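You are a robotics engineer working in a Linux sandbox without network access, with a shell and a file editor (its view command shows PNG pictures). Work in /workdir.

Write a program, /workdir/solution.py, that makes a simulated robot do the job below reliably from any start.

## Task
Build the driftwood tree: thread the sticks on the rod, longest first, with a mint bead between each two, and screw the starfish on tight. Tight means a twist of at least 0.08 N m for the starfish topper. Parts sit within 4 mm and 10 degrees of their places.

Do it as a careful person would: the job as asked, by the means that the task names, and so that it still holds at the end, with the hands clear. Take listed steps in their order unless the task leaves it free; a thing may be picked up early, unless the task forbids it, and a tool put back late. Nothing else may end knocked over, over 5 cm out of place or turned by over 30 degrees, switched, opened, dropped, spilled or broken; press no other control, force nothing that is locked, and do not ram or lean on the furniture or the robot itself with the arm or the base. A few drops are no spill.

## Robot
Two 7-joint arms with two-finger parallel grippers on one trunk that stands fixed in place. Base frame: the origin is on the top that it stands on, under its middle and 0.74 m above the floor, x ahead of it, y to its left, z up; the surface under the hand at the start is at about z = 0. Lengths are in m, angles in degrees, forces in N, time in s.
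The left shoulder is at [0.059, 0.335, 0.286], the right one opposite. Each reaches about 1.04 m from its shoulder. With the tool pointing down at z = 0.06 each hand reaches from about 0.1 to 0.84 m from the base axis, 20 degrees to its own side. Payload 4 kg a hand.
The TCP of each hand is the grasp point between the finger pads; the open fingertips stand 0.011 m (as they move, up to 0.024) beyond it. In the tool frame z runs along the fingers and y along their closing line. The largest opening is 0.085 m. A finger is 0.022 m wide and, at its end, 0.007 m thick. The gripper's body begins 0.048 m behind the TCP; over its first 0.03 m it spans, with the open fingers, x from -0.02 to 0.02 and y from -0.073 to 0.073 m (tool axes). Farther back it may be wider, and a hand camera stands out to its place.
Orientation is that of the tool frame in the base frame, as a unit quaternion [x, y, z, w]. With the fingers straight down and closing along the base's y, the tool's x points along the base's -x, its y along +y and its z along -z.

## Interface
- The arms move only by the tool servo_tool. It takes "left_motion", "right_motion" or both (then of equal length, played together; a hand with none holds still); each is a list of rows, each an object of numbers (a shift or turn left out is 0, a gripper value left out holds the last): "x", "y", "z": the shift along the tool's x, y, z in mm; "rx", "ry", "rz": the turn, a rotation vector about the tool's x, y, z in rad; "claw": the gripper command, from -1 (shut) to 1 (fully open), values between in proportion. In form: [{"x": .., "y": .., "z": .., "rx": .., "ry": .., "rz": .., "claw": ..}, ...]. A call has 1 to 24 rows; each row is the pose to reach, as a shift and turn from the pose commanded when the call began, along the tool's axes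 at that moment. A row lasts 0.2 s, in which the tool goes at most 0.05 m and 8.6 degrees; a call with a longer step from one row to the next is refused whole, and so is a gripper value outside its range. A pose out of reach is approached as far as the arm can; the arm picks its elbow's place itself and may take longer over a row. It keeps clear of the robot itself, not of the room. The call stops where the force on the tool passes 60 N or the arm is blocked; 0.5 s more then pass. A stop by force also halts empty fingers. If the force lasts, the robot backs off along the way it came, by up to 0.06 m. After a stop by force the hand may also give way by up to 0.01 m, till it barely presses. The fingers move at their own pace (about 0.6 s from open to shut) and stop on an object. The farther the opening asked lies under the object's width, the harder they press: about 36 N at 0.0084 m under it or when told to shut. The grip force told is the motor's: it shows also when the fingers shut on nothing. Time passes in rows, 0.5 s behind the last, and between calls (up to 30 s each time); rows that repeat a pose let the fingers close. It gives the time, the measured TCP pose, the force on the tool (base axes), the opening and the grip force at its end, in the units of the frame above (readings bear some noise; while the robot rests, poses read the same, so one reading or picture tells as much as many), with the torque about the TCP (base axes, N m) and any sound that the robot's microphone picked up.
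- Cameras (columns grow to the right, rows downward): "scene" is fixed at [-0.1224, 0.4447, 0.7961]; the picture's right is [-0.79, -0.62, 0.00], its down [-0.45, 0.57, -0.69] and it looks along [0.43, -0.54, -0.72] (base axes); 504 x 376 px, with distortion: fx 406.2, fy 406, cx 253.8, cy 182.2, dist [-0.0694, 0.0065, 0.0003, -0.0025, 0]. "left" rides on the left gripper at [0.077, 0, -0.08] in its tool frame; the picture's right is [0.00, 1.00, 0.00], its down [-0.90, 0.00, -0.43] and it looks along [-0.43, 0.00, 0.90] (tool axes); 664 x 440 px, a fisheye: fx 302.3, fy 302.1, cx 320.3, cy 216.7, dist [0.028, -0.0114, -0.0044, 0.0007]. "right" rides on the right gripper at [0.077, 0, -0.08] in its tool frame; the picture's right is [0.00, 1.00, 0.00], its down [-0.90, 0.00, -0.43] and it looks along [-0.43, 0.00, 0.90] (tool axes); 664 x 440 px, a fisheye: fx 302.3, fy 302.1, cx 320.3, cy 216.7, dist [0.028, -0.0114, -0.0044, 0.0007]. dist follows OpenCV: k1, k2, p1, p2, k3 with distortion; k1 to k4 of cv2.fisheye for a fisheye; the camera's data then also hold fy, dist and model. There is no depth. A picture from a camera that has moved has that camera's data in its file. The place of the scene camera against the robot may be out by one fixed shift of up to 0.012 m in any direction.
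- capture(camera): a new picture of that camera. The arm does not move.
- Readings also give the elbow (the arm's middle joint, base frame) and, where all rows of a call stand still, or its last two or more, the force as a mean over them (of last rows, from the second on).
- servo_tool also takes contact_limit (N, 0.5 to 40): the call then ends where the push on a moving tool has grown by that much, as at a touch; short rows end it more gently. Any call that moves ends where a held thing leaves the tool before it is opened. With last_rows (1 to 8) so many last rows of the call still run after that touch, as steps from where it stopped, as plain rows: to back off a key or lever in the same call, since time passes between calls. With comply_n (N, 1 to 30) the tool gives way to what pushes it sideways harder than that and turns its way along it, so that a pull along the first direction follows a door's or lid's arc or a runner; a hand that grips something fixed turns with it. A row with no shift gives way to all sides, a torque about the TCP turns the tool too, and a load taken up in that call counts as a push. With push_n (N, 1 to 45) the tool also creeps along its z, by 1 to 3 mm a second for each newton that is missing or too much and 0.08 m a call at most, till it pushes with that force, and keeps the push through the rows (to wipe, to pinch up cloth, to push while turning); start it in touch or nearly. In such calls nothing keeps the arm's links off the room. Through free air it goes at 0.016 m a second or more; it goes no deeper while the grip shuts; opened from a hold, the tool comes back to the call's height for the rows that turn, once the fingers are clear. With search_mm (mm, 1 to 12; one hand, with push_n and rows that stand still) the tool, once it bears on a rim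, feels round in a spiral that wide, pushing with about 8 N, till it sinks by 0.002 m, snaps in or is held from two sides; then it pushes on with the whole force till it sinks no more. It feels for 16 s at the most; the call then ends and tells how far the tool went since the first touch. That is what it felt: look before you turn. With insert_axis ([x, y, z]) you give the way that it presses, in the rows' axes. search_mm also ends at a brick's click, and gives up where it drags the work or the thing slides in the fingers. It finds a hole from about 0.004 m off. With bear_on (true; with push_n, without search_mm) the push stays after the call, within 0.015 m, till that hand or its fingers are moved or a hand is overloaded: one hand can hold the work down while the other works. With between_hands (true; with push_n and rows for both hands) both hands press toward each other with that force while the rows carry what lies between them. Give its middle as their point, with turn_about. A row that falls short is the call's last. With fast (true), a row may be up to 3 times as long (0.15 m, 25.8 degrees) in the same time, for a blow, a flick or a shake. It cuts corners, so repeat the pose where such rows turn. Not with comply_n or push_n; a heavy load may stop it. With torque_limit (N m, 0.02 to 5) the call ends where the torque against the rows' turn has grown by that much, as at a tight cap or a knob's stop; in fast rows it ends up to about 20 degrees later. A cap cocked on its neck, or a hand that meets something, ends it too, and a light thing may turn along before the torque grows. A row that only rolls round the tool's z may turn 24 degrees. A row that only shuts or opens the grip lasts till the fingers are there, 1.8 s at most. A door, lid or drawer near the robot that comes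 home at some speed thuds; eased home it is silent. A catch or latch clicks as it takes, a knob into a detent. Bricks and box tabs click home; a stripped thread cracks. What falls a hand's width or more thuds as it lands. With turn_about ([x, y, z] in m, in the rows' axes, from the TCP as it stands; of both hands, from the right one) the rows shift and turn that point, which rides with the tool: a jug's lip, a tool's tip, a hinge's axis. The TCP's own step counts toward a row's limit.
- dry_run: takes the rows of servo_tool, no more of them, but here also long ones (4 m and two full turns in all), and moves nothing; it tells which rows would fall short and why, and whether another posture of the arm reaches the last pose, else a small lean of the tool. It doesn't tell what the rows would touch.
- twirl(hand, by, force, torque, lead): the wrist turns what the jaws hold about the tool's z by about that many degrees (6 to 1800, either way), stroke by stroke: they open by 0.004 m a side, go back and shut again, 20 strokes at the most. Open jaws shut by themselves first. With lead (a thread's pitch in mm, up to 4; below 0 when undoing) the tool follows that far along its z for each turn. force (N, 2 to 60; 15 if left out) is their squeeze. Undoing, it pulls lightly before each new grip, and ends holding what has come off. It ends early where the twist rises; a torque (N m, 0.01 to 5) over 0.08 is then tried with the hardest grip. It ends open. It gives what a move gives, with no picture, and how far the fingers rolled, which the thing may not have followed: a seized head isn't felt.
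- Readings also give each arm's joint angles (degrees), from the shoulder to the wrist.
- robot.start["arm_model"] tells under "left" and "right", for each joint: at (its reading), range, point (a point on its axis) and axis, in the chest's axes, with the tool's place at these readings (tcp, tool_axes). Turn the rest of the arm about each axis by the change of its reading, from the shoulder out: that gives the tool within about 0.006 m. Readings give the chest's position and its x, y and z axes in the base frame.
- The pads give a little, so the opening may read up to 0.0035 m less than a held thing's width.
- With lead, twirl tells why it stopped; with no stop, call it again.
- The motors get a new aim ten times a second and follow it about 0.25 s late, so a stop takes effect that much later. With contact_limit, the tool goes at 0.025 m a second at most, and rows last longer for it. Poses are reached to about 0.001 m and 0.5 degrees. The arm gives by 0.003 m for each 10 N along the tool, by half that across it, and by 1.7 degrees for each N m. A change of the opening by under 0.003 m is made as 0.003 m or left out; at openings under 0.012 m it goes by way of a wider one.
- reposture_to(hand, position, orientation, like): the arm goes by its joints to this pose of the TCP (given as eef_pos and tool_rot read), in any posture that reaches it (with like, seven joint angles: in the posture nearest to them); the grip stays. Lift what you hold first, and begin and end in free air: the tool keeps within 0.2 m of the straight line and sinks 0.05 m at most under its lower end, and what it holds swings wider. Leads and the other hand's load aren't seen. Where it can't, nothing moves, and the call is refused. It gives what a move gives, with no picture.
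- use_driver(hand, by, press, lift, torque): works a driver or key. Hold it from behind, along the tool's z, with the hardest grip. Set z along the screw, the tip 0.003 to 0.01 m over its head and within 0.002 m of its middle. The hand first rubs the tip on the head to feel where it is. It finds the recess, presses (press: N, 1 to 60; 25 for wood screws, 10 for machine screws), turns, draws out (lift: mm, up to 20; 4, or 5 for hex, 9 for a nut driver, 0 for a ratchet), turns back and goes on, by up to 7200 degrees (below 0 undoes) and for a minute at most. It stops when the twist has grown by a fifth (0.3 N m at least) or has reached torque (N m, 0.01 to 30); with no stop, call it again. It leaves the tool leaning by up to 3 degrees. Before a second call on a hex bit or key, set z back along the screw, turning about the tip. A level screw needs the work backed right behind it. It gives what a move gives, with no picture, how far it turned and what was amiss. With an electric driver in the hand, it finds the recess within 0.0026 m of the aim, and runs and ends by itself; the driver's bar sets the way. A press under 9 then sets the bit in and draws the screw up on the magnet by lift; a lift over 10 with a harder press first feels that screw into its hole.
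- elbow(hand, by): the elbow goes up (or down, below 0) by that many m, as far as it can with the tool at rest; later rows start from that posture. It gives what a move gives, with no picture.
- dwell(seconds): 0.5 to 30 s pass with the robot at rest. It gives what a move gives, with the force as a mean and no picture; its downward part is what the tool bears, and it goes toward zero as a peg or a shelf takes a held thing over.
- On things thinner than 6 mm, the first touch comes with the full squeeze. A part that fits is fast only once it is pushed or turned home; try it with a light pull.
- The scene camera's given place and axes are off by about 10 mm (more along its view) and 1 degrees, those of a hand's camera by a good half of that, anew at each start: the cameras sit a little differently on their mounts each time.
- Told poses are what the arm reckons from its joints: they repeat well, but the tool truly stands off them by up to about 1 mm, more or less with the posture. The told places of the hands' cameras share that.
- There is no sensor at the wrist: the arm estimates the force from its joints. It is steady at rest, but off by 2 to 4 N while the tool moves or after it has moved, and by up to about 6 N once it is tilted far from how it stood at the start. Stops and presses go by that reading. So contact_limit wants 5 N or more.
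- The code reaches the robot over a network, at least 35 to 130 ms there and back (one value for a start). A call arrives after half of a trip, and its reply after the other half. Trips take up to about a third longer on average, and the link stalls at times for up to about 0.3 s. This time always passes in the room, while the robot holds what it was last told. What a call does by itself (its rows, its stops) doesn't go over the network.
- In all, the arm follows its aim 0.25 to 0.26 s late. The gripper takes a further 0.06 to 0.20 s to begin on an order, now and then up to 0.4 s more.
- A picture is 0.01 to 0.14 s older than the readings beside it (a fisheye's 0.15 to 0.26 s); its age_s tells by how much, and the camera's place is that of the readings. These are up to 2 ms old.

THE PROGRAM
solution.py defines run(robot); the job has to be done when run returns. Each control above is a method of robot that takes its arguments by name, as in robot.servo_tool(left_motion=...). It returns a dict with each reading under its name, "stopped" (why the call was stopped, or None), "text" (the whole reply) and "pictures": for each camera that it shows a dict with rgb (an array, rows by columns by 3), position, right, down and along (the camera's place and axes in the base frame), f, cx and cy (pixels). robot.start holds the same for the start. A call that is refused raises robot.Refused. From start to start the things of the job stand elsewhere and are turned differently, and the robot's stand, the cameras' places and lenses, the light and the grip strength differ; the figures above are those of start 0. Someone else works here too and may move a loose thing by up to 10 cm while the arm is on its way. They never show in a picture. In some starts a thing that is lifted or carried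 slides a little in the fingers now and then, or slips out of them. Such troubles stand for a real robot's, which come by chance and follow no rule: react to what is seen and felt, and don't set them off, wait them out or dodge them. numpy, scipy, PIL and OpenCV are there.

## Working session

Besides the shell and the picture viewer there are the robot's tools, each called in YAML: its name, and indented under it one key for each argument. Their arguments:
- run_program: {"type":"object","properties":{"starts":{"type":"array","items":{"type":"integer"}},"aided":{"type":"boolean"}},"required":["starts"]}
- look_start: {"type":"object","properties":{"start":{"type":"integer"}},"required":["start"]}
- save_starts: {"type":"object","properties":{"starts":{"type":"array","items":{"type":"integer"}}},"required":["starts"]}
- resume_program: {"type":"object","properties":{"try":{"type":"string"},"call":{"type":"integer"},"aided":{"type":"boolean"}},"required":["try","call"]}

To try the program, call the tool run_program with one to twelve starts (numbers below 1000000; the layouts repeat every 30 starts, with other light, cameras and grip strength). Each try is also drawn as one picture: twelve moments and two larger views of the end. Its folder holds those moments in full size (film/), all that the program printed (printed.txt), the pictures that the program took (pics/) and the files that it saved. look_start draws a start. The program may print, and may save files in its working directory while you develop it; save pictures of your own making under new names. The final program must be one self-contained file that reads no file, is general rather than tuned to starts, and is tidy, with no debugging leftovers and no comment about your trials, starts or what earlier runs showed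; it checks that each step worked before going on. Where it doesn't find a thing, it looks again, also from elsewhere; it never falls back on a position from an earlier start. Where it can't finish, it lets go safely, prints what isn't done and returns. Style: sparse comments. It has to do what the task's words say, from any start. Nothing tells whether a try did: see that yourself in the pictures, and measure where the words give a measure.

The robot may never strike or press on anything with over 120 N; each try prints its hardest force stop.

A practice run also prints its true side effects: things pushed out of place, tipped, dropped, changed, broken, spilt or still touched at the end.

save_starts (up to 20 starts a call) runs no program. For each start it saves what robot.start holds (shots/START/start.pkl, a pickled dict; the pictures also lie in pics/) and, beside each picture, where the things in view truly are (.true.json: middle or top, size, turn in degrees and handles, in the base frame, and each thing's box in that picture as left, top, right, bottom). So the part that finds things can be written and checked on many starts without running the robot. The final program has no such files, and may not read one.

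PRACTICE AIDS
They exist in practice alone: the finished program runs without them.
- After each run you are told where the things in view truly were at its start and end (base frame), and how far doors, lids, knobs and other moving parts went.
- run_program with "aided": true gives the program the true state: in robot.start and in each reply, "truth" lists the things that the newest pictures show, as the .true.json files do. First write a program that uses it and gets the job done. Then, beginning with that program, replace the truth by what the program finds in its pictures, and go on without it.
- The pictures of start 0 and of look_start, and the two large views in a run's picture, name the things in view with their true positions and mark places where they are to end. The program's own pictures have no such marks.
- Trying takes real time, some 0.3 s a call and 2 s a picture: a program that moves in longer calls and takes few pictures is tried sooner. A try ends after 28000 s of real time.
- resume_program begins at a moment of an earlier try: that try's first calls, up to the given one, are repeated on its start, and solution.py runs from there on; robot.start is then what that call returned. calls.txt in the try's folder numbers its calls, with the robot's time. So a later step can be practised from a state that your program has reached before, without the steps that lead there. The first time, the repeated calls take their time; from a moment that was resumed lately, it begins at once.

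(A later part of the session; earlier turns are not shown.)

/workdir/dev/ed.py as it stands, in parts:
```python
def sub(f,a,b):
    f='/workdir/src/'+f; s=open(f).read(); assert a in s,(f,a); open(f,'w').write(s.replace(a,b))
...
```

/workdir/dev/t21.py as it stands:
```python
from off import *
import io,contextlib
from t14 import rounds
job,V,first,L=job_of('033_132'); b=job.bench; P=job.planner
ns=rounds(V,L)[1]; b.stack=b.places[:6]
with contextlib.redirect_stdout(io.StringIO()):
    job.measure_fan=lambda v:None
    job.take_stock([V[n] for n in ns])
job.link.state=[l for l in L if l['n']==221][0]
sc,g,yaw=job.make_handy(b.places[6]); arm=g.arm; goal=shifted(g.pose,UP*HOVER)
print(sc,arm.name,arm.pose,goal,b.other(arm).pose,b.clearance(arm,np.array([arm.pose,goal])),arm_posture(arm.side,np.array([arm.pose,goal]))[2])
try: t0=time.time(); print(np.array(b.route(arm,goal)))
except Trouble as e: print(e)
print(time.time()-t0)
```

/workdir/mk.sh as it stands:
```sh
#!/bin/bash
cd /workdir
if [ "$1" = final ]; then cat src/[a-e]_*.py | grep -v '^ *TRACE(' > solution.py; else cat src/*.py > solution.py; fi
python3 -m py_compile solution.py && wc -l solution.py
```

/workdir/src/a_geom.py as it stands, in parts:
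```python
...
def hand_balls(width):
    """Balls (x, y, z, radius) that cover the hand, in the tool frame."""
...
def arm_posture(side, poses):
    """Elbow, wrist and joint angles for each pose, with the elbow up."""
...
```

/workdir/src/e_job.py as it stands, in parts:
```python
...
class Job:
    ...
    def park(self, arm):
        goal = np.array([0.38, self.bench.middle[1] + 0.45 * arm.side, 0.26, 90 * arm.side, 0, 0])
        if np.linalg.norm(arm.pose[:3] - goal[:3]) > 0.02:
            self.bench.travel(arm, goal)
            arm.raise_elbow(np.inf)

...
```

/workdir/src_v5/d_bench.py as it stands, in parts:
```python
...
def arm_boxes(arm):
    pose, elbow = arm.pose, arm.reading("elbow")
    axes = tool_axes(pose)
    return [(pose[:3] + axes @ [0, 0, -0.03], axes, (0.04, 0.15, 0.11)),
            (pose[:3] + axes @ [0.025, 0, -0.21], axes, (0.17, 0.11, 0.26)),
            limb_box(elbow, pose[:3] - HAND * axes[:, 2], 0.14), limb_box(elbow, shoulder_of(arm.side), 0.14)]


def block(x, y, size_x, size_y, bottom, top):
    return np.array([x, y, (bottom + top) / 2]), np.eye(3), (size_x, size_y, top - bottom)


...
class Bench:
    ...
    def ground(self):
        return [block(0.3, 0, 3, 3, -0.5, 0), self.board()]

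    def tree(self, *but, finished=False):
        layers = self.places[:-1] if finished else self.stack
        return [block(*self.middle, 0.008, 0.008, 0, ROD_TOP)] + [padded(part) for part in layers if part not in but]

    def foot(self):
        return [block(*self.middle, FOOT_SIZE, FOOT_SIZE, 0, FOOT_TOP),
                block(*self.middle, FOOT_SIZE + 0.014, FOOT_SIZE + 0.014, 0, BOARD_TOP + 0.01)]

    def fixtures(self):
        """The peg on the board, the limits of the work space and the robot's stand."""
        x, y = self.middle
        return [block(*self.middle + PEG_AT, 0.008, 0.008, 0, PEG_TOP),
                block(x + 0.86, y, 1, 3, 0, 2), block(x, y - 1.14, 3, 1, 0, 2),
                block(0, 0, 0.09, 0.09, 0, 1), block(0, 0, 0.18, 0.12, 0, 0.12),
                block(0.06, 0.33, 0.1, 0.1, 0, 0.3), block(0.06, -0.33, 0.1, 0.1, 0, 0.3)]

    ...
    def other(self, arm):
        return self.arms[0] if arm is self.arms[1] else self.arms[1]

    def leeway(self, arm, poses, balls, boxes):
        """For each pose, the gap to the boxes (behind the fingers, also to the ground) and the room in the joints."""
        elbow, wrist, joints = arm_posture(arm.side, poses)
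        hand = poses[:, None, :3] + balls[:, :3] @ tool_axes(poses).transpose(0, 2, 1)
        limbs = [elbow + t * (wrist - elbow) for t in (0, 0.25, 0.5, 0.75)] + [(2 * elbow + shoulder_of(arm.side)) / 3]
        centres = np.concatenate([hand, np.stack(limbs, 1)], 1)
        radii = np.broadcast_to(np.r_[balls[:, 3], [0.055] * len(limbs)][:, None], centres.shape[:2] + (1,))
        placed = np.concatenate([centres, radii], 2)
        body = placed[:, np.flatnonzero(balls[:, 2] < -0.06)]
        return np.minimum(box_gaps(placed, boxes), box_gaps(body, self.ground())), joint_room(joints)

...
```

```bash
cd /workdir; cat src/c_arm.py; sed -n 283,296p src/e_job.py; cat dev/p2.py; cat dev/off.py
```

```text
class Link:
    """The robot and its newest readings."""

    def __init__(self, robot):
        self.robot = robot
        self.state = robot.start

    def call(self, control, **arguments):
        try:
            self.state = getattr(self.robot, control)(**arguments)
        except self.robot.Refused as refusal:
            raise Trouble(f"{control} was refused: {refusal}") from refusal
        return self.state


def steps(start, goal, stride, swing=6.5):
    """Poses from start (left out) to goal, at most a stride and a swing apart."""
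    change = goal - start
    count = int(max(1, np.ceil(np.linalg.norm(change[:3]) / stride), np.ceil(np.linalg.norm(change[3:]) / swing)))
    return start + change * np.arange(1, count + 1)[:, None] / count


class Arm:
    def __init__(self, link, name):
        self.link, self.name, self.side = link, name, SIDES[name]
        self.mount = np.zeros(6)
        self.board_tone = np.zeros(3)
        self.rod = None
        self.load = None

    def reading(self, key):
        return np.array(self.link.state[f"{self.name}_{key}"], float)

    @property
    def pose(self):
        return pose_from(self.reading("eef_pos"), Rotation.from_quat(self.reading("tool_rot")).as_matrix())

    @property
    def width(self):
        return float(self.reading("width"))

    def servo(self, rows, **options):
        """Plays rows and returns why they were stopped, or None."""
        return self.link.call("servo_tool", **{f"{self.name}_motion": rows}, **options)["stopped"]

    def follow(self, poses, **options):
        for batch in np.array_split(poses, -(-len(poses) // 24)):
            here = self.pose
            axes = tool_axes(here)
            shifts = 1000 * (batch[:, :3] - here[:3]) @ axes
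            turns = Rotation.from_matrix(axes.T @ tool_axes(batch)).as_rotvec()
            rows = [dict(zip(("x", "y", "z", "rx", "ry", "rz"), row)) for row in np.c_[shifts, turns].tolist()]
            stopped = self.servo(rows, **options)
            if stopped:
                return stopped
        return None

    def line(self, goal, stride=0.03, **options):
        here = self.pose
        return self.follow(steps(here, np.r_[goal[:3], here[3:] + wrap(goal[3:] - here[3:])], stride), **options)

    def lower(self, pose, stages):
        """Goes down to heights over a pose, each with its stride and contact limit. Tells if it was stopped."""
        return any(self.line(shifted(pose, UP * height), stride, contact_limit=limit)
                   for height, stride, limit in stages if self.pose[2] > pose[2] + height)

    def feel_for_hole(self, reach):
        self.servo([{}] * 3, push_n=5, search_mm=reach, insert_axis=(-UP @ tool_axes(self.pose)).tolist())

    def touch(self, pose, height):
        """Comes down on a pose from a height over it. Returns the hand's z where it is stopped."""
        if height:
            self.line(shifted(self.pose, UP * max(0, pose[2] + height - self.pose[2])))
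            self.line(shifted(pose, UP * height), stride=0.003, contact_limit=8)
        self.lower(pose, [(-0.012, 0.0008, 6)])
        self.check_grip()
        return self.pose[2]

    def screw(self, angle, stride, twist=TIGHT):
        """Turns clockwise about the rod. Tells if the twist stopped it."""
        axis = np.r_[self.rod - self.pose[:2], 0] @ tool_axes(self.pose)
        angles = np.linspace(0, angle, round(angle / stride) + 1)[1:]
        stopped = self.servo([{"rz": np.radians(a), "z": 1000 * PITCH * a / 360} for a in angles],
                             torque_limit=twist, turn_about=axis.tolist())
        if stopped and "torque" not in stopped:
            raise Trouble(f"the {self.name} hand was stopped: {stopped}")
        return bool(stopped)

    @property
    def slipped(self):
        return self.width < 0.008 or "left the tool" in (self.link.state["stopped"] or "")

    def check_grip(self):
        if self.slipped:
            kind, self.load = self.load.kind, None
            raise Trouble(f"the {kind} slipped out of the fingers")

    def let_go(self):
        self.open(self.width + SLACK)
        self.load = None

    def raise_elbow(self, gap):
        """Undoes the elbow's sideways drift, if the gap round the hand allows for its swaying meanwhile."""
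        pose = self.pose
        joints = arm_posture(self.side, pose[None])[2][0]
        drift = abs(self.reading("joint angles") - joints).max()
        if drift > 16 and gap > 0.007 + (drift / 280) ** 2:
            with contextlib.suppress(Trouble):
                self.link.call("reposture_to", hand=self.name, position=pose[:3].tolist(),
                               orientation=self.reading("tool_rot").tolist(), like=joints.tolist())

    def open(self, width):
        self.servo([{"claw": float(min(1.0, width / 0.0425 - 1))}])

    def shut(self):
        self.servo([{"claw": -1.0}] * 2)

    def look(self):
        time.sleep(0.5)
        return View(self.link.robot.capture(camera=self.name)["pictures"][self.name], self)

    def regain(self, seats, width):
        """Feels down the rod for a part that left the fingers over it."""
        for seat in seats:
            if self.pose[2] > seat[2] - 0.004:
                self.open(0.06)
                self.lower(seat, ((0.008, 0.008, 10), (0, 0.001, 6)))
                self.open(width - 0.009)
                if self.width > width - 0.004:
                    return True
        return False

    def seat_starfish(self, home):
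        """Brings the socket over the rod's end: it then sits lower than it does on its rim."""
        self.check_grip()
        rim = self.touch(shifted(home, 0.0055 * tool_axes(home)[:, 1]), 0.009)
        sunk = rim - self.touch(home, 0.009)
        TRACE("note", self.link.robot.job, "rim %.1f sunk %.1f" % (1000 * (rim - home[2]), 1000 * sunk))
        for _ in range(2):
            if sunk < 0.002:
                self.feel_for_hole(6)
                TRACE("note", self.link.robot.job, "search", np.round((self.pose[:3] - [*home[:2], rim]) @ turned(home[3]) * 1000, 1), self.reading("wrist_force"))
                sunk = rim - self.touch(self.pose, 0)
                TRACE("note", self.link.robot.job, "sunk %.1f" % (1000 * sunk))
        TRACE("held", self.link.robot.job, self)
        if not 0.002 <= sunk < 0.0055:
            raise Trouble("the starfish did not go onto the rod")

    def tighten(self):
        """Gives the starfish half turns, slowly near the thread's end, until its twist keeps stopping the hand."""
        turn, stops = 0, 0
        while stops < (2 if turn > THREAD_TURN - 25 else 4):
            if turn > 360 * STUD / PITCH:
                raise Trouble("the starfish turns without getting tight")
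            yaw = self.pose[3]
            room, free = wrap(yaw - STROKE_ENDS[self.name] - 90) + 90, THREAD_TURN - 45 - turn
            if room < 15 and not stops:
                self.open(0.08)
                self.follow(steps(self.pose, np.r_[self.rod, self.pose[2], yaw + 180, 0, 0], 0.01, 7.6))
                self.shut()
                if abs(self.width - STAR_SIZE[1]) > 0.004:
                    raise Trouble("the starfish did not stay on the rod")
                continue
            angle, stride = (min(room + 45, 72), 3) if stops or free < 10 else (min(room, free, 180), 7.5)
            stops = stops + 1 if self.screw(max(angle, 10), stride) else 0
            turn += wrap(yaw - self.pose[3] - 90) + 90
            TRACE("note", self.link.robot.job, "stroke", round(turn), stops, np.round(self.pose * [1000, 1000, 1000, 1, 1, 1], 1), self.reading("wrist_force"), self.reading("torque")[2], self.reading("joint angles")[6], [(t["centre"][2], t["yaw"]) for t in self.link.state.get("truth", []) if "star" in t["name"]])
        if turn < 0.7 * THREAD_TURN:
            raise Trouble("the starfish jams above the top stick")
        to_front = THREAD_TURN + WIND_UP - turn
        if 3 < to_front < 45:
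            self.screw(to_front, 3, twist=2 * TIGHT)
            TRACE("note", self.link.robot.job, "stroke last", to_front, self.link.state["stopped"], self.reading("torque")[2], [(t["centre"][2], t["yaw"]) for t in self.link.state.get("truth", []) if "star" in t["name"]])


                raise Trouble(f"the {arm.name} camera can't make out the rod")
            self.bench.middle = arm.rod.copy()
        self.bench.leaflet = find_leaflet(views, self.bench.middle) or self.bench.leaflet
        self.take_stock(views)

    def survey(self, arm, target, ways, heights):
        self.clear_for(arm)
        views = []
        for way in ways:
            pose = self.planner.vantage(arm, target, way, heights)
            if pose is not None:
                self.bench.travel(arm, pose)
                arm.open(0.085)
                views.append(self.look(arm))
from p1 import *
import time,sys
np.set_printoptions(suppress=True,linewidth=200)
for s in map(int,sys.argv[1:]):
    job,T=mkjob(s); b=job.bench; P=job.planner; out=[]; t0=time.time()
    st=named(T,'starfish')[0]
    if st['tilt']>20:
        p=[p for p in b.loose if p.kind=='starfish'][0]; y=wrap(st['yaw']-90,180)+90; p.axes=turned(y,0,st['tilt']); p.sure=False
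        if s==18: p.centre=np.array([.4266,.075,.0263]); p.axes=turned(74,23,54)
    for n,k in enumerate([11]+list(range(12))):
        goal=b.places[k]; o=None
        for attempt in range(4):
            parts=[p for p in b.loose if p.size==goal.size]
            parts=[p for p in parts if p.sure] or parts
            o=P.best_threading(parts,goal) if parts[0].sure else []
            if o: break
            try:
                t1=time.time()
                g,roll=P.best_shift(parts); q=P.resting_place(g.arm,g.held,g.width,roll,g.part); b.loose.remove(g.part); b.loose.append(q)
                out.append('[R%d %s w%d %s roll%d-> %s %s %.0fs]'%(k,g.arm.name[0],g.width*1000,np.round(g.pose[3:]),roll,np.round((q.centre[:2]-b.middle)*1000),np.round(g.held.carrier(q.centre,q.axes)[3:]),time.time()-t1))
                q.sure=abs(roll)!=90
            except Trouble as e: out.append('FAIL%d'%k); break
        if n==0: continue
        if o:
            sc,g,yaw=o[0]; p=g.part
            if attempt or k==11 or sc<3.5: out.append('%d:%s%d/%d>%d(%.1f)'%(k,g.arm.name[0],g.pose[3]%360,round(g.pose[4]),round(yaw)%360,sc))
        else: p=parts[0]
        b.loose.remove(p); b.stack.append(goal)
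    print(s,b.middle,' '.join(out),round(time.time()-t0,1),flush=True)
import sys
from data import *
exec(src("a","b","c","d","e")); exec(src("z").split("_run = run")[0])
CAL=pickle.load(open('/workdir/dev/cal.pkl','rb')) if os.path.exists('/workdir/dev/cal.pkl') else {}
def job_of(d):
    key=d
    d=glob.glob('/workdir/runs/'+d.replace('_','_start'))[0]
    C=load(d); L=pickle.load(open(d+'/log.pkl','rb'))
    class R: start=L[0]; count=0
    job=Job(R); b=job.bench; arms={a.name:a for a in job.arms}; V={}
    T=layout(d); b.middle=np.array(named(T,'foot')[0]['centre'][:2])
    for r in C:
        job.link.state=r; V[r['n']]=View(pic(r),arms[r['cam']]).balance(b.middle); V[r['n']].rec=r
    first=[v for v in V.values() if 'get_bearings' in v.rec['where']]
    if key in CAL:
        b.middle,b.leaflet,arms=CAL[key]
        for a,(a.mount,a.rod) in zip(job.arms,arms): pass
        return job,V,first,L
    for a in reversed(job.arms): a.rod=calibrate(a,[v for v in first if v.arm is a]); b.middle=a.rod.copy()
    b.leaflet=find_leaflet(first,b.middle)
    return job,V,first,L
```

```bash
cd /workdir/dev; cat >> t21.py <<'E'
bx={'ground':b.ground(),'foot':b.foot(),'tree':b.tree(),'loose':[p.box for p in b.loose],'leaf':[b.leaflet],'fix':b.fixtures(),'other':arm_boxes(b.other(arm))}
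for k,v in bx.items(): print(k,b.leeway(arm,np.array([arm.pose,goal]),hand_balls(arm.width),v)[0], arm.width)
print(arm_posture(arm.side,np.array([arm.pose,goal]))[:2])
E
timeout 200 python3 t21.py
```

```text
5.197473446559515 right [ 0.37 -0.08  0.27 89.95 25.81 -0.16] [  0.28   0.14   0.11 -87.42  26.     0.  ] [ 0.38  0.38  0.26 90.32 -0.08 -0.08] (array([0.03, 0.  ]), array([40.8 , 17.77])) [[ 20.97   7.6    0.   112.7  -30.18  53.75 -94.2 ]
 [ 70.23  56.87   0.    57.22   9.6   90.19  20.31]]
the right hand has no clear way
4.807116746902466
ground [0.23 0.07] 0.0387
foot [0.19 0.13] 0.0387
tree [0.03 0.1 ] 0.0387
loose [0.2  0.06] 0.0387
leaf [0.22 0.13] 0.0387
fix [0.21 0.06] 0.0387
other [0.29 0.  ] 0.0387
(array([[ 0.11, -0.31,  0.7 ],
       [ 0.18,  0.  ,  0.52]]), array([[ 0.37, -0.21,  0.54],
       [ 0.28,  0.27,  0.39]]))
```

```bash
cd /workdir/dev; cat ed.py; cat > /tmp/e.py <<'E'
from ed import *
sub(D,'''    def leeway(self, arm, poses, balls, boxes):
        """For each pose, the gap to the boxes (behind the fingers, also to the ground) and the room in the joints."""
''','''    def parking(self, arm):
        return np.array([0.38, self.middle[1] + 0.45 * arm.side, 0.26, 90 * arm.side, 0, 0])

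    def leeway(self, arm, poses, balls, boxes):
        """For each pose, the gap to the boxes (behind the fingers, also to the ground) and the room in the joints."""
        boxes = boxes + [block(*self.parking(self.other(arm))[:2], 0.15, 0.22, 0.23, 0.65)]
''')
sub(E,'''        goal = np.array([0.38, self.bench.middle[1] + 0.45 * arm.side, 0.26, 90 * arm.side, 0, 0])
''','''        goal = self.bench.parking(arm)
''')
E
PYTHONPATH=. python3 /tmp/e.py; timeout 200 python3 t21.py; (timeout 550 python3 p2.py $(seq 0 2 29) > /tmp/p2a.txt &  timeout 550 python3 p2.py $(seq 1 2 29) > /tmp/p2b.txt; wait); cat /tmp/p2a.txt /tmp/p2b.txt | sort -n
```

```text
def sub(f,a,b):
    f='/workdir/src/'+f; s=open(f).read(); assert a in s,(f,a); open(f,'w').write(s.replace(a,b))
def rep(f,a,b,new):
    f='/workdir/src/'+f; s=open(f).read(); i=s.index(a); open(f,'w').write(s[:i]+new+(s[s.index(b,i+1):] if b else ''))
A,B,C,D,E,Z='a_geom.py','b_see.py','c_arm.py','d_bench.py','e_job.py','z_debug.py'
4.4047213913612815 left [ 0.38  0.38  0.26 90.32 -0.08 -0.08] [ 0.28  0.12  0.11 92.58 26.    0.  ] [ 0.37 -0.08  0.27 89.95 25.81 -0.16] (array([0.2 , 0.01]), array([36.34, 31.77])) [[ -8.94   5.4    0.   110.05  -0.1   64.49  98.66]
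 [ 56.23  32.48   0.   111.21  15.22  59.86  20.77]]
[[ 0.38  0.38  0.26 90.32 -0.08 -0.08]
 [ 0.28  0.12  0.11 92.58 26.    0.  ]]
0.007161617279052734
ground [0.24 0.07] 0.038
foot [0.31 0.09] 0.038
tree [0.31 0.03] 0.038
loose [0.29 0.06] 0.038
leaf [0.28 0.13] 0.038
fix [0.2  0.12] 0.038
other [0.31 0.01] 0.038
(array([[0.1 , 0.34, 0.7 ],
       [0.19, 0.14, 0.64]]), array([[ 0.38,  0.38,  0.57],
       [ 0.29, -0.01,  0.39]]))
0 [ 0.27 -0.02] 0:l92/36>98(3.5) 8:l94/12>118(3.5) 11:r144/0>163(5.0) 3.6
1 [0.27 0.03] 11:l108/0>163(6.1) 4.0
2 [0.27 0.08] [R11 r w54 [177.  -0.   0.] roll0-> [ 100. -100.] [-105.   -0.    0.] 6s] [R6 r w25 [-87.  -0.   0.] roll0-> [-40. 260.] [-150.   -0.    0.] 6s] 6:l210/26>260(5.7) 11:r165/0>163(6.3) 16.1
3 [ 0.32 -0.02] 11:r176/0>163(6.2) 4.0
4 [0.27 0.03] 11:r195/0>163(6.2) 4.2
5 [0.27 0.03] [R11 r w54 [-87.  -0.   0.] roll0-> [ 100. -100.] [-105.   -0.    0.] 7s] 11:r165/0>163(6.3) 11.4
6 [0.27 0.03] 11:r173/0>163(5.3) 4.3
7 [0.27 0.03] 11:r144/0>163(6.0) 4.8
8 [0.32 0.03] 11:l213/0>163(6.1) 4.3
9 [ 0.27 -0.02] [R11 r w54 [176.  -0.   0.] roll0-> [ 100. -100.] [-105.   -0.    0.] 7s] 8:l94/12>118(3.5) 11:r165/0>163(6.3) 10.9
10 [0.27 0.03] 11:r185/0>163(4.9) 4.1
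11 [ 0.27 -0.07] [R11 r w16 [97. 10.  0.] roll0-> [100. -80.] [120.  10.   0.] 6s] 11:r119/0>163(6.1) 9.7
12 [ 0.37 -0.07] 11:r177/0>163(6.2) 4.0
13 [ 0.27 -0.02] [R0 r w25 [-93.  -0.   0.] roll0-> [-20. 280.] [135.  -0.   0.] 5s] 0:r135/36>278(4.7) 8:l94/12>118(3.5) 11:r158/0>163(4.7) 8.7
14 [0.37 0.03] 11:r253/0>163(6.0) 4.0
15 [0.27 0.03] [R2 l w25 [111.  -0.   0.] roll0-> [-100. -140.] [-180.   -0.    0.] 6s] 2:l180/36>246(5.4) [R6 r w25 [-125.   -0.    0.] roll0-> [ 40. 260.] [-0. -0.  0.] 6s] 6:l180/26>260(6.0) 11:r279/0>343(6.1) 15.6
16 [0.27 0.08] [R6 r w25 [-87.  -0.   0.] roll0-> [-40. 260.] [-150.   -0.    0.] 5s] 6:l210/26>260(5.7) 11:l226/0>163(5.3) 9.3
17 [0.32 0.03] 11:r252/0>163(5.0) 4.1
18 [0.27 0.03] [R11 l w34 [136.  -0.   0.] roll0-> [100.  40.] [-168.  -37.  -47.] 7s] 11:l134/0>163(6.2) 11.1
19 [ 0.27 -0.07] 11:r199/0>163(6.0) 4.1
20 [0.32 0.03] [R11 r w34 [143.  14. -16.] roll0-> [100.  80.] [-135.  -33.  -41.] 9s] 11:l165/0>163(6.3) 13.2
21 [0.27 0.03] [R11 r w16 [-75.  -5.   0.] roll0-> [100. -80.] [-165.   -5.    0.] 6s] 11:r195/0>163(6.2) 10.4
22 [0.32 0.08] [R11 r w16 [-106.   -0.    0.] roll0-> [-100.  -80.] [165.  -0.   0.] 7s] [R6 r w25 [-81.  -0.   0.] roll0-> [-100.  220.] [-135.   -0.    0.] 6s] 6:l225/36>260(6.0) 11:r345/0>343(6.2) 17.2
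23 [0.27 0.08] [R6 r w25 [-87.  -0.   0.] roll0-> [-40. 260.] [-150.   -0.    0.] 6s] 6:l210/26>260(5.7) 11:r244/0>163(6.0) 11.2
24 [ 0.32 -0.02] 11:r218/0>163(5.3) 4.5
25 [0.27 0.03] [R11 r w16 [-91.  -0.   0.] roll0-> [100. -80.] [-165.   -0.    0.] 7s] [R6 r w25 [-121.   -0.    0.] roll0-> [ 40. 260.] [ 0. -0.  0.] 6s] 6:l180/26>260(6.0) 11:r195/0>163(6.2) 17.7
26 [0.32 0.03] 11:r209/0>163(5.8) 4.5
27 [0.37 0.13] [R11 r w16 [-101.   -5.    0.] roll0-> [-100.  -80.] [-15.  -5.  -0.] 6s] [R2 r w25 [-92.   5.   0.] roll0-> [-100. -280.] [-120.    5.    0.] 7s] 2:l240/36>246(5.6) 11:r345/0>343(6.3) 18.3
28 [0.27 0.03] [R11 r w16 [176.  -0.   0.] roll0-> [100. -80.] [-165.   -0.    0.] 6s] 11:r195/0>163(6.2) 10.6
29 [0.27 0.08] [R6 r w25 [-87.  -0.   0.] roll0-> [-40. 260.] [-150.   -0.    0.] 6s] 6:l210/26>260(5.7) 11:r256/0>343(6.0) 11.1
```

```bash
cd /workdir; ./mk.sh; cp -r src src_v6; cat src/z_debug.py | head -90; cat dev/resume.py
```

```text
1744 solution.py


import pickle, traceback
class Spy:
    def __init__(s, robot):
        s.r = robot; s.start = robot.start; s.Refused = robot.Refused; s.count = 0; s.log = []
        s.seen = robot.start.get("truth", []); s.everything = list(s.seen)
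        s.keep("start", {}, robot.start)
    def keep(s, name, kw, o):
        rec = {k: v for k, v in o.items() if k != "pictures"}
        rec["pictures"] = {c: {k: v for k, v in p.items() if k != "rgb"} for c, p in o.get("pictures", {}).items()}
        rec.update(wall=time.time(), n=s.count, call=name, args=kw, where=[f.name for f in traceback.extract_stack()[-9:-2]])
        s.log.append(rec)
    def __getattr__(s, name):
        def f(**kw):
            s.count += 1
            where = [f.name for f in traceback.extract_stack()]
            how = DROPS.get(s.job.bench.built)
            key = [k for k in kw if k.endswith("_motion")]
            if how and key and "follow" in where and any(a.load is not None for a in s.job.arms) and "pick" not in where and "make_handy" not in where:
                how[0] -= 1
                if how[0] < 0:
                    del DROPS[s.job.bench.built]
                    rows = kw[key[0]]
                    s.r.servo_tool(**{**kw, key[0]: rows[:max(1, int(len(rows) * how[1]))]})
                    s.r.servo_tool(**{key[0]: [{"claw": 0.6}] * 2})
                    o = dict(s.r.servo_tool(**{key[0]: [{"claw": -1 if how[2] else -0.75}] * 2}), stopped="FAKE the held thing left the tool")
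                    s.count += 2; s.keep(name, kw, o); print("  #%d DROP" % s.count, where[-6:-3])
                    return o
            o = getattr(s.r, name)(**kw)
            s.keep(name, kw, o)
            if name == "capture":
                s.seen = o.get("truth", []); s.everything += s.seen
            for l in o.get("text", "").split("\n"):
                if l.startswith("heard") or ("search_mm" in kw and not l.startswith(("left", "right", "chest", "time"))): print("   #%d" % s.count, l)
            return o
        return f
DROPS, RESUME, FAKE = {}, None, None
def TRACE(what, job, arm=None, part=None, *more):
    if what == "fit":
        print("  fit", arm.kind, np.round(arm.centre * 1000, 1), np.round(Rotation.from_matrix(arm.axes).as_euler("ZYX", degrees=True)), arm.sure, "misfit %.2f" % part); return
    spy = job.link.robot
    if what == "note":
        print("  #%d" % spy.count, arm, "" if part is None else part, *more); return
    if what == "fan":
        b = job.bench; T = [t for l in spy.log[-30:] if l["call"] == "capture" for t in l.get("truth", []) if "stick" in t["name"]]
        true = [([None] + [round(wrap(t["yaw"] - 90 - f, 180)) for t in T if np.linalg.norm(t["centre"] - s.centre) < 0.006])[-1] for s, f in zip(b.stack[::2], FAN)]
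        print("  #%d fan" % spy.count, [round(wrap(s.yaw - 90 - f, 180)) for s, f in zip(b.stack[::2], FAN)], "true", true); return
    if arm and part is None:
        if arm.load is None: return
        part = arm.load.in_room(arm.pose)
    if what == "stock":
        print("  #%d stock" % spy.count, " ".join("%s%d(%d,%d%s)" % (p.kind[:3], p.size[0] * 1000, *(p.centre[:2] - job.bench.middle) * 1000, "" if p.sure else ",T%d" % np.degrees(np.arccos(p.axes[2, 2]))) for p in sorted(job.bench.loose, key=lambda p: p.size[0])))
        return
    T = [t for t in spy.log[-1].get("truth", []) if part.kind in t["name"]]
    feet = [t for t in spy.everything if "foot" in t["name"]]
    if not T or not feet:
        return
    t = min(T, key=lambda t: np.linalg.norm(t["centre"] - part.centre))
    e = (t["centre"] - part.centre + np.r_[arm.rod - feet[0]["centre"][:2], 0]) @ turned(arm.pose[3])
    print("  #%d %s: true-est" % (spy.count, what), np.round(e * 1000, 1), "yaw", "-" if part.kind == "bead" else round(wrap(t["yaw"] - part.yaw, 180)), "tilt", t["tilt"])
def setup(job):
    if RESUME:
        def bearings():
            b = job.bench; b.middle, b.leaflet, n, arms = pickle.loads(RESUME); b.stack = b.places[:n]
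            for a, (a.mount, a.rod, a.board_tone) in zip(job.arms, arms): pass
            job.look_round()
        job.get_bearings = bearings
    if FAKE: FAKE(job)
_run = run
def run(robot):
    np.set_printoptions(suppress=True, linewidth=200)
    spy = Spy(robot)
    import io, contextlib
    buf = io.StringIO()
    try:
        with contextlib.redirect_stdout(buf):
            try:
                spy.job = job = Job(spy)
                setup(job)
                job.run()
            except Exception:
                print("CRASH", traceback.format_exc())
    finally:
        pickle.dump(spy.log, open("log.pkl", "wb"))
        open("out.txt", "w").write(buf.getvalue())
        print("\n".join(l[:150] for l in buf.getvalue().split("\n")[-3:]))
from off import *
# resume.py 019_63 built  -> appends the calibration of that run to solution.py
job,V,first,L=job_of(sys.argv[1]); b=job.bench
open('/workdir/solution.py','a').write('\nRESUME = %r\n'%pickle.dumps((b.middle,b.leaflet,int(sys.argv[2]),[(a.mount,a.rod,a.board_tone) for a in job.arms])))
```

run_program:
  starts: [132,138,140]
  aided: true

```text
start 132: the program ran to its end; ended at 979 s after 473 calls; force stops 0; side effects: none; picture: runs/034_start132/film.png
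truly, at the start (base frame, m): driftwood stick middle [0.343, 0.145, 0.019], turned -88.0 degrees; mint barrel bead middle [0.408, -0.255, 0.02], turned -90.0 degrees; driftwood stick middle [0.287, -0.285, 0.019], turned -92.0 degrees; mint barrel bead middle [0.42, -0.317, 0.02], turned 28.0 degrees; driftwood stick middle [0.459, 0.135, 0.019], turned -93.0 degrees; mint barrel bead middle [0.408, -0.365, 0.02], turned -90.0 degrees; driftwood stick middle [0.283, 0.13, 0.019], turned -87.0 degrees; mint barrel bead middle [0.463, -0.28, 0.02], turned -90.0 degrees; driftwood stick middle [0.348, -0.305, 0.019], turned -86.0 degrees; mint barrel bead middle [0.472, -0.334, 0.02], turned -36.0 degrees; driftwood stick middle [0.401, 0.08, 0.019], turned -93.0 degrees; starfish topper middle [0.46, -0.183, 0.044], turned -3.0 degrees; driftwood tree leaflet middle [0.623, -0.033, 0.133], turned -92.0 degrees; slate tree foot middle [0.368, -0.07, 0.115], turned -90.0 degrees; driftwood project board middle [0.368, -0.07, 0.011], turned -90.0 degrees
truly, at the end (base frame, m): driftwood stick middle [0.368, -0.069, 0.059], turned 96.0 degrees; driftwood stick middle [0.367, -0.07, 0.087], turned -116.0 degrees; mint barrel bead middle [0.368, -0.069, 0.16], turned 25.0 degrees; driftwood stick middle [0.369, -0.069, 0.116], turned -71.0 degrees; mint barrel bead middle [0.368, -0.069, 0.073], turned -91.0 degrees; driftwood stick middle [0.368, -0.07, 0.145], turned 77.0 degrees; mint barrel bead middle [0.369, -0.07, 0.189], turned -92.0 degrees; driftwood stick middle [0.368, -0.069, 0.174], turned -63.0 degrees; mint barrel bead middle [0.368, -0.07, 0.131], turned -37.0 degrees; driftwood stick middle [0.368, -0.07, 0.203], turned -98.0 degrees; starfish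 topper middle [0.368, -0.07, 0.242], turned 94.0 degrees
  #468 stroke last 5.5438482967038 None 0.74 [(0.242, 94.0)]
The tree is built and the starfish is tight.

start 138: the program ran to its end; ended at 1697 s after 873 calls; force stops 0; side effects: none; picture: runs/034_start138/film.png
truly, at the start (base frame, m): driftwood stick middle [0.243, 0.245, 0.019], turned -88.0 degrees; mint barrel bead middle [0.308, -0.155, 0.02], turned -90.0 degrees; driftwood stick middle [0.187, -0.185, 0.019], turned -92.0 degrees; mint barrel bead middle [0.308, -0.21, 0.02], turned -90.0 degrees; driftwood stick middle [0.349, 0.227, 0.019], turned -90.0 degrees; mint barrel bead middle [0.308, -0.265, 0.02], turned -90.0 degrees; driftwood stick middle [0.183, 0.23, 0.019], turned -87.0 degrees; mint barrel bead middle [0.363, -0.18, 0.02], turned -90.0 degrees; driftwood stick middle [0.257, -0.196, 0.019], turned -106.0 degrees; mint barrel bead middle [0.363, -0.24, 0.02], turned -90.0 degrees; driftwood stick middle [0.301, 0.18, 0.019], turned -93.0 degrees; starfish topper middle [0.427, 0.076, 0.027], turned -100.0 degrees; driftwood tree leaflet middle [0.528, 0.03, 0.133], turned -90.0 degrees; slate tree foot middle [0.268, 0.03, 0.115], turned -90.0 degrees; driftwood project board middle [0.268, 0.03, 0.011], turned -90.0 degrees
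truly, at the end (base frame, m): driftwood stick middle [0.267, 0.029, 0.059], turned -84.0 degrees; driftwood stick middle [0.266, 0.03, 0.087], turned -116.0 degrees; mint barrel bead middle [0.267, 0.03, 0.16], turned -79.0 degrees; driftwood stick middle [0.269, 0.03, 0.116], turned -71.0 degrees; driftwood stick middle [0.269, 0.03, 0.145], turned -102.0 degrees; driftwood stick middle [0.268, 0.03, 0.174], turned -65.0 degrees; driftwood stick middle [0.268, 0.029, 0.203], turned -98.0 degrees; starfish topper middle [0.268, 0.03, 0.242], turned -95.0 degrees
  #867 stroke 2073 2 [ 268.4   30.1  243.8 -109.5   -0.     0. ] [ 0.9  1.  -0.2] -0.11 7.0 [(0.242, -95.0)]
The tree is built and the starfish is tight.

start 140: the program ran to its end; ended at 1099 s after 542 calls; force stops 0; side effects: none; picture: runs/034_start140/film.png
truly, at the start (base frame, m): driftwood stick middle [0.293, 0.245, 0.019], turned -88.0 degrees; mint barrel bead middle [0.358, -0.155, 0.02], turned -90.0 degrees; driftwood stick middle [0.237, -0.185, 0.019], turned -92.0 degrees; mint barrel bead middle [0.358, -0.21, 0.02], turned -90.0 degrees; driftwood stick middle [0.409, 0.235, 0.019], turned -93.0 degrees; mint barrel bead middle [0.358, -0.265, 0.02], turned -90.0 degrees; driftwood stick middle [0.216, 0.22, 0.019], turned 61.0 degrees; mint barrel bead middle [0.413, -0.18, 0.02], turned -90.0 degrees; driftwood stick middle [0.298, -0.205, 0.019], turned -86.0 degrees; mint barrel bead middle [0.413, -0.24, 0.02], turned -90.0 degrees; driftwood stick middle [0.348, 0.165, 0.019], turned 110.0 degrees; starfish topper middle [0.48, -0.122, 0.025], turned 79.0 degrees; driftwood tree leaflet middle [0.583, 0.026, 0.133], turned -90.0 degrees;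 slate tree foot middle [0.318, 0.03, 0.115], turned -90.0 degrees; driftwood project board middle [0.318, 0.03, 0.011], turned -90.0 degrees
truly, at the end (base frame, m): driftwood stick middle [0.318, 0.029, 0.059], turned -83.0 degrees; driftwood stick middle [0.318, 0.03, 0.087], turned -115.0 degrees; mint barrel bead middle [0.319, 0.029, 0.131], turned -90.0 degrees; driftwood stick middle [0.318, 0.03, 0.116], turned 110.0 degrees; mint barrel bead middle [0.319, 0.03, 0.189], turned -92.0 degrees; driftwood stick middle [0.319, 0.03, 0.145], turned 79.0 degrees; mint barrel bead middle [0.319, 0.03, 0.102], turned -90.0 degrees; driftwood stick middle [0.319, 0.03, 0.174], turned -65.0 degrees; mint barrel bead middle [0.319, 0.03, 0.16], turned -91.0 degrees; driftwood stick middle [0.318, 0.03, 0.203], turned 83.0 degrees; starfish topper middle [0.319, 0.029, 0.242], turned 95.0 degrees
  #537 stroke 2065 2 [318.6  29.1 243.9  79.4  -0.    0.2] [-0.4 -0.4  2.8] -0.14 49.6 [(0.242, 95.0)]
The tree is built and the starfish is tight.
```

```bash
cd /workdir; for s in 132 138 140; do echo == $s; grep -E "TROUBLE|RESCUE|TURN|PLAN|inspected|heard" runs/034_start$s/out.txt | cut -c1-170; done
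```

```text
== 132
  #38 PLAN 0 stick left [-87.  36. -82.] 71.0
  #47 TROUBLE the fingers met something beside the stick
  #72 RESCUE stick 0.19 left [94. -5.  0.] 0.025 roll 0
  #122 PLAN 0 stick left [-104.   36.  -82.] 224.2
  #149 PLAN 1 bead right [90. 36. 90.] 286.7
  #178 PLAN 2 stick right [ -90.   36. -114.] 347.0
  #198 PLAN 3 bead right [120.  36. 120.] 388.3
  #215 PLAN 4 stick left [-92.  40. -70.] 424.3
  #242 PLAN 5 bead right [120.  26. 120.] 482.2
  #269 PLAN 6 stick left [  93.   26. -100.] 531.1
  #297 PLAN 7 bead right [90. 26. 90.] 599.0
  #325 PLAN 8 stick right [ 96.  26. 118.] 647.5
  #343 PLAN 9 bead right [-90.  12. -90.] 678.4
  #365 PLAN 10 stick left [-94.  26. -96.] 716.1
  #389 PLAN 11 starfish right [177.  -0. 163.] 756.1
== 138
  #71 inspected: true-est [-0.5 -0.6 -1. ] yaw 0 tilt 55
  #71 RESCUE starfish 0.054 right [176. -35.  10.] 0.035 roll 90
  #91 TROUBLE the starfish slipped out of the fingers
  #150 inspected: true-est [ 0.6 -0.2 -0.7] yaw 0 tilt 91
  #150 RESCUE starfish 0.054 left [-133.   10.    7.] 0.035 roll 90
  #216 inspected: true-est [0.1 0.4 0.5] yaw 0 tilt 91
  #216 RESCUE starfish 0.054 right [-33.  -0.   0.] 0.054 roll 90
  #301 inspected: true-est [-0.1 -0.6 -0.7] yaw 0 tilt 91
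  #301 RESCUE starfish 0.054 right [-146.   45.    3.] 0.054 roll 0
  #383 inspected: true-est [ 0.4  0.7 -0.2] yaw 1 tilt 91
  #383 RESCUE starfish 0.054 left [-145.   -0.   -8.] 0.035 roll 90
  #453 inspected: true-est [0.1 0.  0.7] yaw 1 tilt 91
  #453 RESCUE starfish 0.054 right [-65.  30.  -7.] 0.035 roll 0
  #502 PLAN 0 stick left [93. 36. 98.] 901.8
  #523 PLAN 1 bead right [120.  36. 120.] 957.7
  #539 TROUBLE the bead slipped out of the fingers
  #573 PLAN 1 bead right [120.  36. 120.] 1032.4
  #596 PLAN 2 stick right [ -90.   36. -114.] 1087.1
  #618 PLAN 3 bead right [120.  36. 120.] 1140.0
  #637 PLAN 4 stick left [ 91.  26. 110.] 1178.8
  #662 PLAN 5 bead right [120.  26. 120.] 1231.2
  #686 PLAN 6 stick left [93. 26. 80.] 1274.8
  #714 PLAN 7 bead right [135.  26. 135.] 1329.2
  #738 PLAN 8 stick right [-105.   12.  -62.] 1376.1
  #758 PLAN 9 bead right [135.  12. 135.] 1411.9
  #778 PLAN 10 stick right [-93.  12. -96.] 1447.8
  #797 PLAN 11 starfish right [-120.   -0.  163.] 1481.7
== 140
  #76 inspected: true-est [-0.2 -0.2 -1. ] yaw -1 tilt 53
  #76 RESCUE starfish 0.054 right [ -2.  34. -14.] 0.035 roll 90
  #150 inspected: true-est [0.  0.5 0.3] yaw -1 tilt 91
  #150 RESCUE starfish 0.054 left [ 50. -30.  -8.] 0.035 roll 0
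  #204 PLAN 0 stick left [93. 36. 98.] 368.0
  #226 PLAN 1 bead right [120.  36. 120.] 426.1
  #250 PLAN 2 stick left [ -91.   36. -114.] 473.7
  #282 PLAN 3 bead right [105.  36. 105.] 537.7
  #307 PLAN 4 stick left [-92.  26. 110.] 583.7
  #337 PLAN 5 bead right [105.  26. 105.] 643.5
  #361 PLAN 6 stick left [62. 36. 80.] 694.6
  #386 PLAN 7 bead right [135.  26. 135.] 736.0
  #410 PLAN 8 stick right [-84.  12. -62.] 777.3
  #430 PLAN 9 bead right [-90.  12. -90.] 812.4
  #449 PLAN 10 stick right [-73.  12. -96.] 861.0
  #466 PLAN 11 starfish left [151.  -0. 163.] 893.3
```

```bash
cd /workdir; sed -n 1,90p runs/034_start138/out.txt | cut -c1-200
```

```text
  fit starfish [426.4  76.   25. ] [76. 20. 54.] False misfit 0.19
  #47 stock bea22(40,-186) bea22(95,-211) bea22(40,-241) bea22(95,-270) bea22(40,-296) sta54(158,44,T56) sti65(32,150) sti90(-10,-227) sti115(-85,199) sti140(79,197) sti165(-80,-215) sti190(-25,214)
  fit starfish [425.8  76.9  28. ] [80. 14. 57.] False misfit 0.15
  #71 inspected: true-est [-0.5 -0.6 -1. ] yaw 0 tilt 55
  #71 RESCUE starfish 0.054 right [176. -35.  10.] 0.035 roll 90
  #85 misfit 0.1 [-0.1 -1.7  0. ]
  #85 found: true-est [-1.5  1.3 -1. ] yaw 0 tilt 55
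  #89 shut 0.036 [ 0.2 -0.2 -0.3]
  #90 held: true-est [-1.9  0.7 -1.5] yaw -2 tilt 54
  #91 TROUBLE the starfish slipped out of the fingers
Starting this step again, because the starfish slipped out of the fingers.
  fit starfish [371.1  52.1  16.7] [138.  10. -95.] False misfit 0.17
  #120 stock bea22(40,-186) bea22(95,-211) bea22(40,-241) bea22(95,-271) bea22(40,-297) sta54(103,20,T95) sti65(32,150) sti90(-11,-227) sti115(-85,199) sti140(79,196) sti165(-80,-216) sti190(-25,214)
  fit starfish [370.8  52.6  20.7] [-42. -12.  93.] False misfit 0.12
  #150 inspected: true-est [ 0.6 -0.2 -0.7] yaw 0 tilt 91
  #150 RESCUE starfish 0.054 left [-133.   10.    7.] 0.035 roll 90
  #155 misfit 0.17 [-0.   0.4  0. ]
  #155 found: true-est [-0.2 -0.6 -0.7] yaw 0 tilt 91
  #159 shut 0.036 [ 0.  -0.2  0.5]
  #160 held: true-est [ 0.3 -1.  -1.6] yaw 1 tilt 91
  #165 put: true-est [-0.4  1.5 -1.7] yaw 1 tilt 90
  fit starfish [ 365.5 -109.5   17.1] [166.  10.  96.] False misfit 0.11
  #193 stock bea22(40,-186) bea22(95,-211) bea22(40,-241) bea22(95,-271) bea22(40,-296) sta54(97,-140,T96) sti65(32,149) sti90(-10,-227) sti115(-85,199) sti140(79,197) sti165(-79,-216) sti190(-25,214)
  fit starfish [ 365.3 -110.    19.5] [166.  10.  94.] False misfit 0.13
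  #216 inspected: true-est [0.1 0.4 0.5] yaw 0 tilt 91
  #216 RESCUE starfish 0.054 right [-33.  -0.   0.] 0.054 roll 90
  #225 misfit 0.13 [-0.5  0.6  0. ]
  #225 found: true-est [ 0.1 -0.4  0.5] yaw 0 tilt 91
  #229 shut 0.0543 [ 0.8  0.8 -0.1]
  #230 held: true-est [ 0.7 -0.7 -0.4] yaw 0 tilt 92
  #236 put: true-est [ 1.1 -1.   0.9] yaw 0 tilt 91
  fit starfish [165.2 133.5  17.2] [91. 12. 95.] False misfit 0.12
  #267 stock bea22(40,-186) bea22(40,-241) bea22(95,-211) bea22(94,-271) bea22(39,-296) sta54(-102,102,T95) sti65(32,150) sti90(-10,-227) sti115(-85,200) sti140(79,197) sti165(-79,-216) sti190(-25,214
  fit starfish [165.7 133.6  20.7] [90. 12. 94.] False misfit 0.16
  #301 inspected: true-est [-0.1 -0.6 -0.7] yaw 0 tilt 91
  #301 RESCUE starfish 0.054 right [-146.   45.    3.] 0.054 roll 0
  #317 misfit 0.09 [2.7 0.5 0. ]
  #317 found: true-est [ 0.2  1.1 -0.7] yaw 0 tilt 91
  #321 shut 0.054 [0.4 0.1 0.5]
  #322 held: true-est [ 0.2 -0.  -1.1] yaw -1 tilt 91
  #328 put: true-est [-0.9 -0.1  0.6] yaw 2 tilt 3
  fit starfish [350.   38.9  16.8] [-54.  12.  94.] False misfit 0.15
  #361 stock bea22(40,-186) bea22(95,-211) bea22(40,-241) bea22(95,-271) bea22(40,-296) sta54(82,7,T93) sti65(32,149) sti90(-10,-227) sti115(-85,199) sti140(79,196) sti165(-79,-216) sti190(-25,214)
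  fit starfish [349.9  39.8  20.2] [-55.  13.  91.] False misfit 0.15
  #383 inspected: true-est [ 0.4  0.7 -0.2] yaw 1 tilt 91
  #383 RESCUE starfish 0.054 left [-145.   -0.   -8.] 0.035 roll 90
  #386 misfit 0.15 [ 0.2 -0.5  0. ]
  #386 found: true-est [ 0.7  0.3 -0.2] yaw 1 tilt 91
  #390 shut 0.036 [ 0.5 -0.5  1.2]
  #391 held: true-est [ 0.4 -1.2 -1.2] yaw 0 tilt 92
  #398 put: true-est [ 0.7  1.4 -1.6] yaw 0 tilt 90
  fit starfish [ 368.5 -109.8   16.3] [164. -12.  96.] False misfit 0.11
  #426 stock bea22(40,-186) bea22(40,-241) bea22(95,-210) bea22(95,-271) bea22(40,-296) sta54(101,-140,T95) sti65(32,149) sti90(-10,-227) sti115(-85,199) sti140(79,196) sti165(-79,-215) sti190(-25,214
  fit starfish [ 368.2 -110.4   19.3] [164. -12.  94.] False misfit 0.11
  #453 inspected: true-est [0.1 0.  0.7] yaw 1 tilt 91
  #453 RESCUE starfish 0.054 right [-65.  30.  -7.] 0.035 roll 0
  #458 misfit 0.05 [0. 1. 0.]
  #458 found: true-est [ 0.  -0.1  0.7] yaw 1 tilt 91
  #462 shut 0.036 [ 0.2 -0.1  0.3]
  #463 held: true-est [ 1.4 -0.5 -0.2] yaw 1 tilt 92
  #470 put: true-est [ 0.6  1.6 -0.6] yaw 0 tilt 2
  fit starfish [367.2  10.2  44. ] [60.  0.  0.] True misfit 0.11
  #502 stock bea22(40,-186) bea22(95,-211) bea22(40,-241) bea22(95,-271) bea22(40,-296) sta54(99,-21) sti65(32,149) sti90(-10,-227) sti115(-85,199) sti140(79,196) sti165(-80,-216) sti190(-25,214)
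  #502 PLAN 0 stick left [93. 36. 98.] 901.8
  #508 found: true-est [-0.8  0.3  0.5] yaw -2 tilt 0
  #513 shut 0.024 [0.4 0.2 0.5]
  #514 held: true-est [-1.   1.   0.6] yaw -2 tilt 0
  #516 held: true-est [-0.2  1.3 -0. ] yaw -2 tilt 0
  #518 lowered tip -11.2 seat 154.8 [ 1.4  0.  -0.1]
   #519 the left tool went since the first touch: [0.0009, 0.0008, -0.0698]
  #519 search [  0.3  -1.3 -81. ] [ 2.1 -0.2 -0.7]
  #521 lowered tip -166.2 seat -0.2 [ 1.7 -0.2 -0.2]
  #521 held: true-est [-0.9  0.9  0.7] yaw -2 tilt 0
  #523 PLAN 1 bead right [120.  36. 120.] 957.7
  #533 found: true-est [ 0.6 -0.3  0. ] yaw - tilt 0
  #538 shut 0.0216 [ 0.1 -0.1  0.5]
  #539 held: true-est [  1.4  -0.2 -52.4] yaw - tilt 0
  #539 TROUBLE the bead slipped out of the fingers
Starting this step again, because the bead slipped out of the fingers.
  #573 fan [0] true [-2]
  fit starfish [367.2  10.   44. ] [60.  0.  0.] True misfit 0.11
  #573 stock bea22(40,-186) bea22(94,-209) bea22(40,-241) bea22(40,-296) bea22(95,-271) sta54(99,-21) sti65(32,149) sti90(-10,-227) sti115(-85,198) sti140(79,196) sti165(-79,-216)
  #573 PLAN 1 bead right [120.  36. 120.] 1032.4
  #582 found: true-est [ 0.4 -0.5  0. ] yaw - tilt 0
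  #587 shut 0.0216 [ 0.1 -0.3 -0.3]
  #588 held: true-est [1.2 0.2 0.4] yaw - tilt 2
  #590 held: true-est [0.9 0.4 0.7] yaw - tilt 2
  #594 lowered tip -153.3 seat -0.3 [ 0.  -1.8 -0.7]
  #594 held: true-est [1.6 0.8 0.3] yaw - tilt 1
  #596 PLAN 2 stick right [ -90.   36. -114.] 1087.1
```

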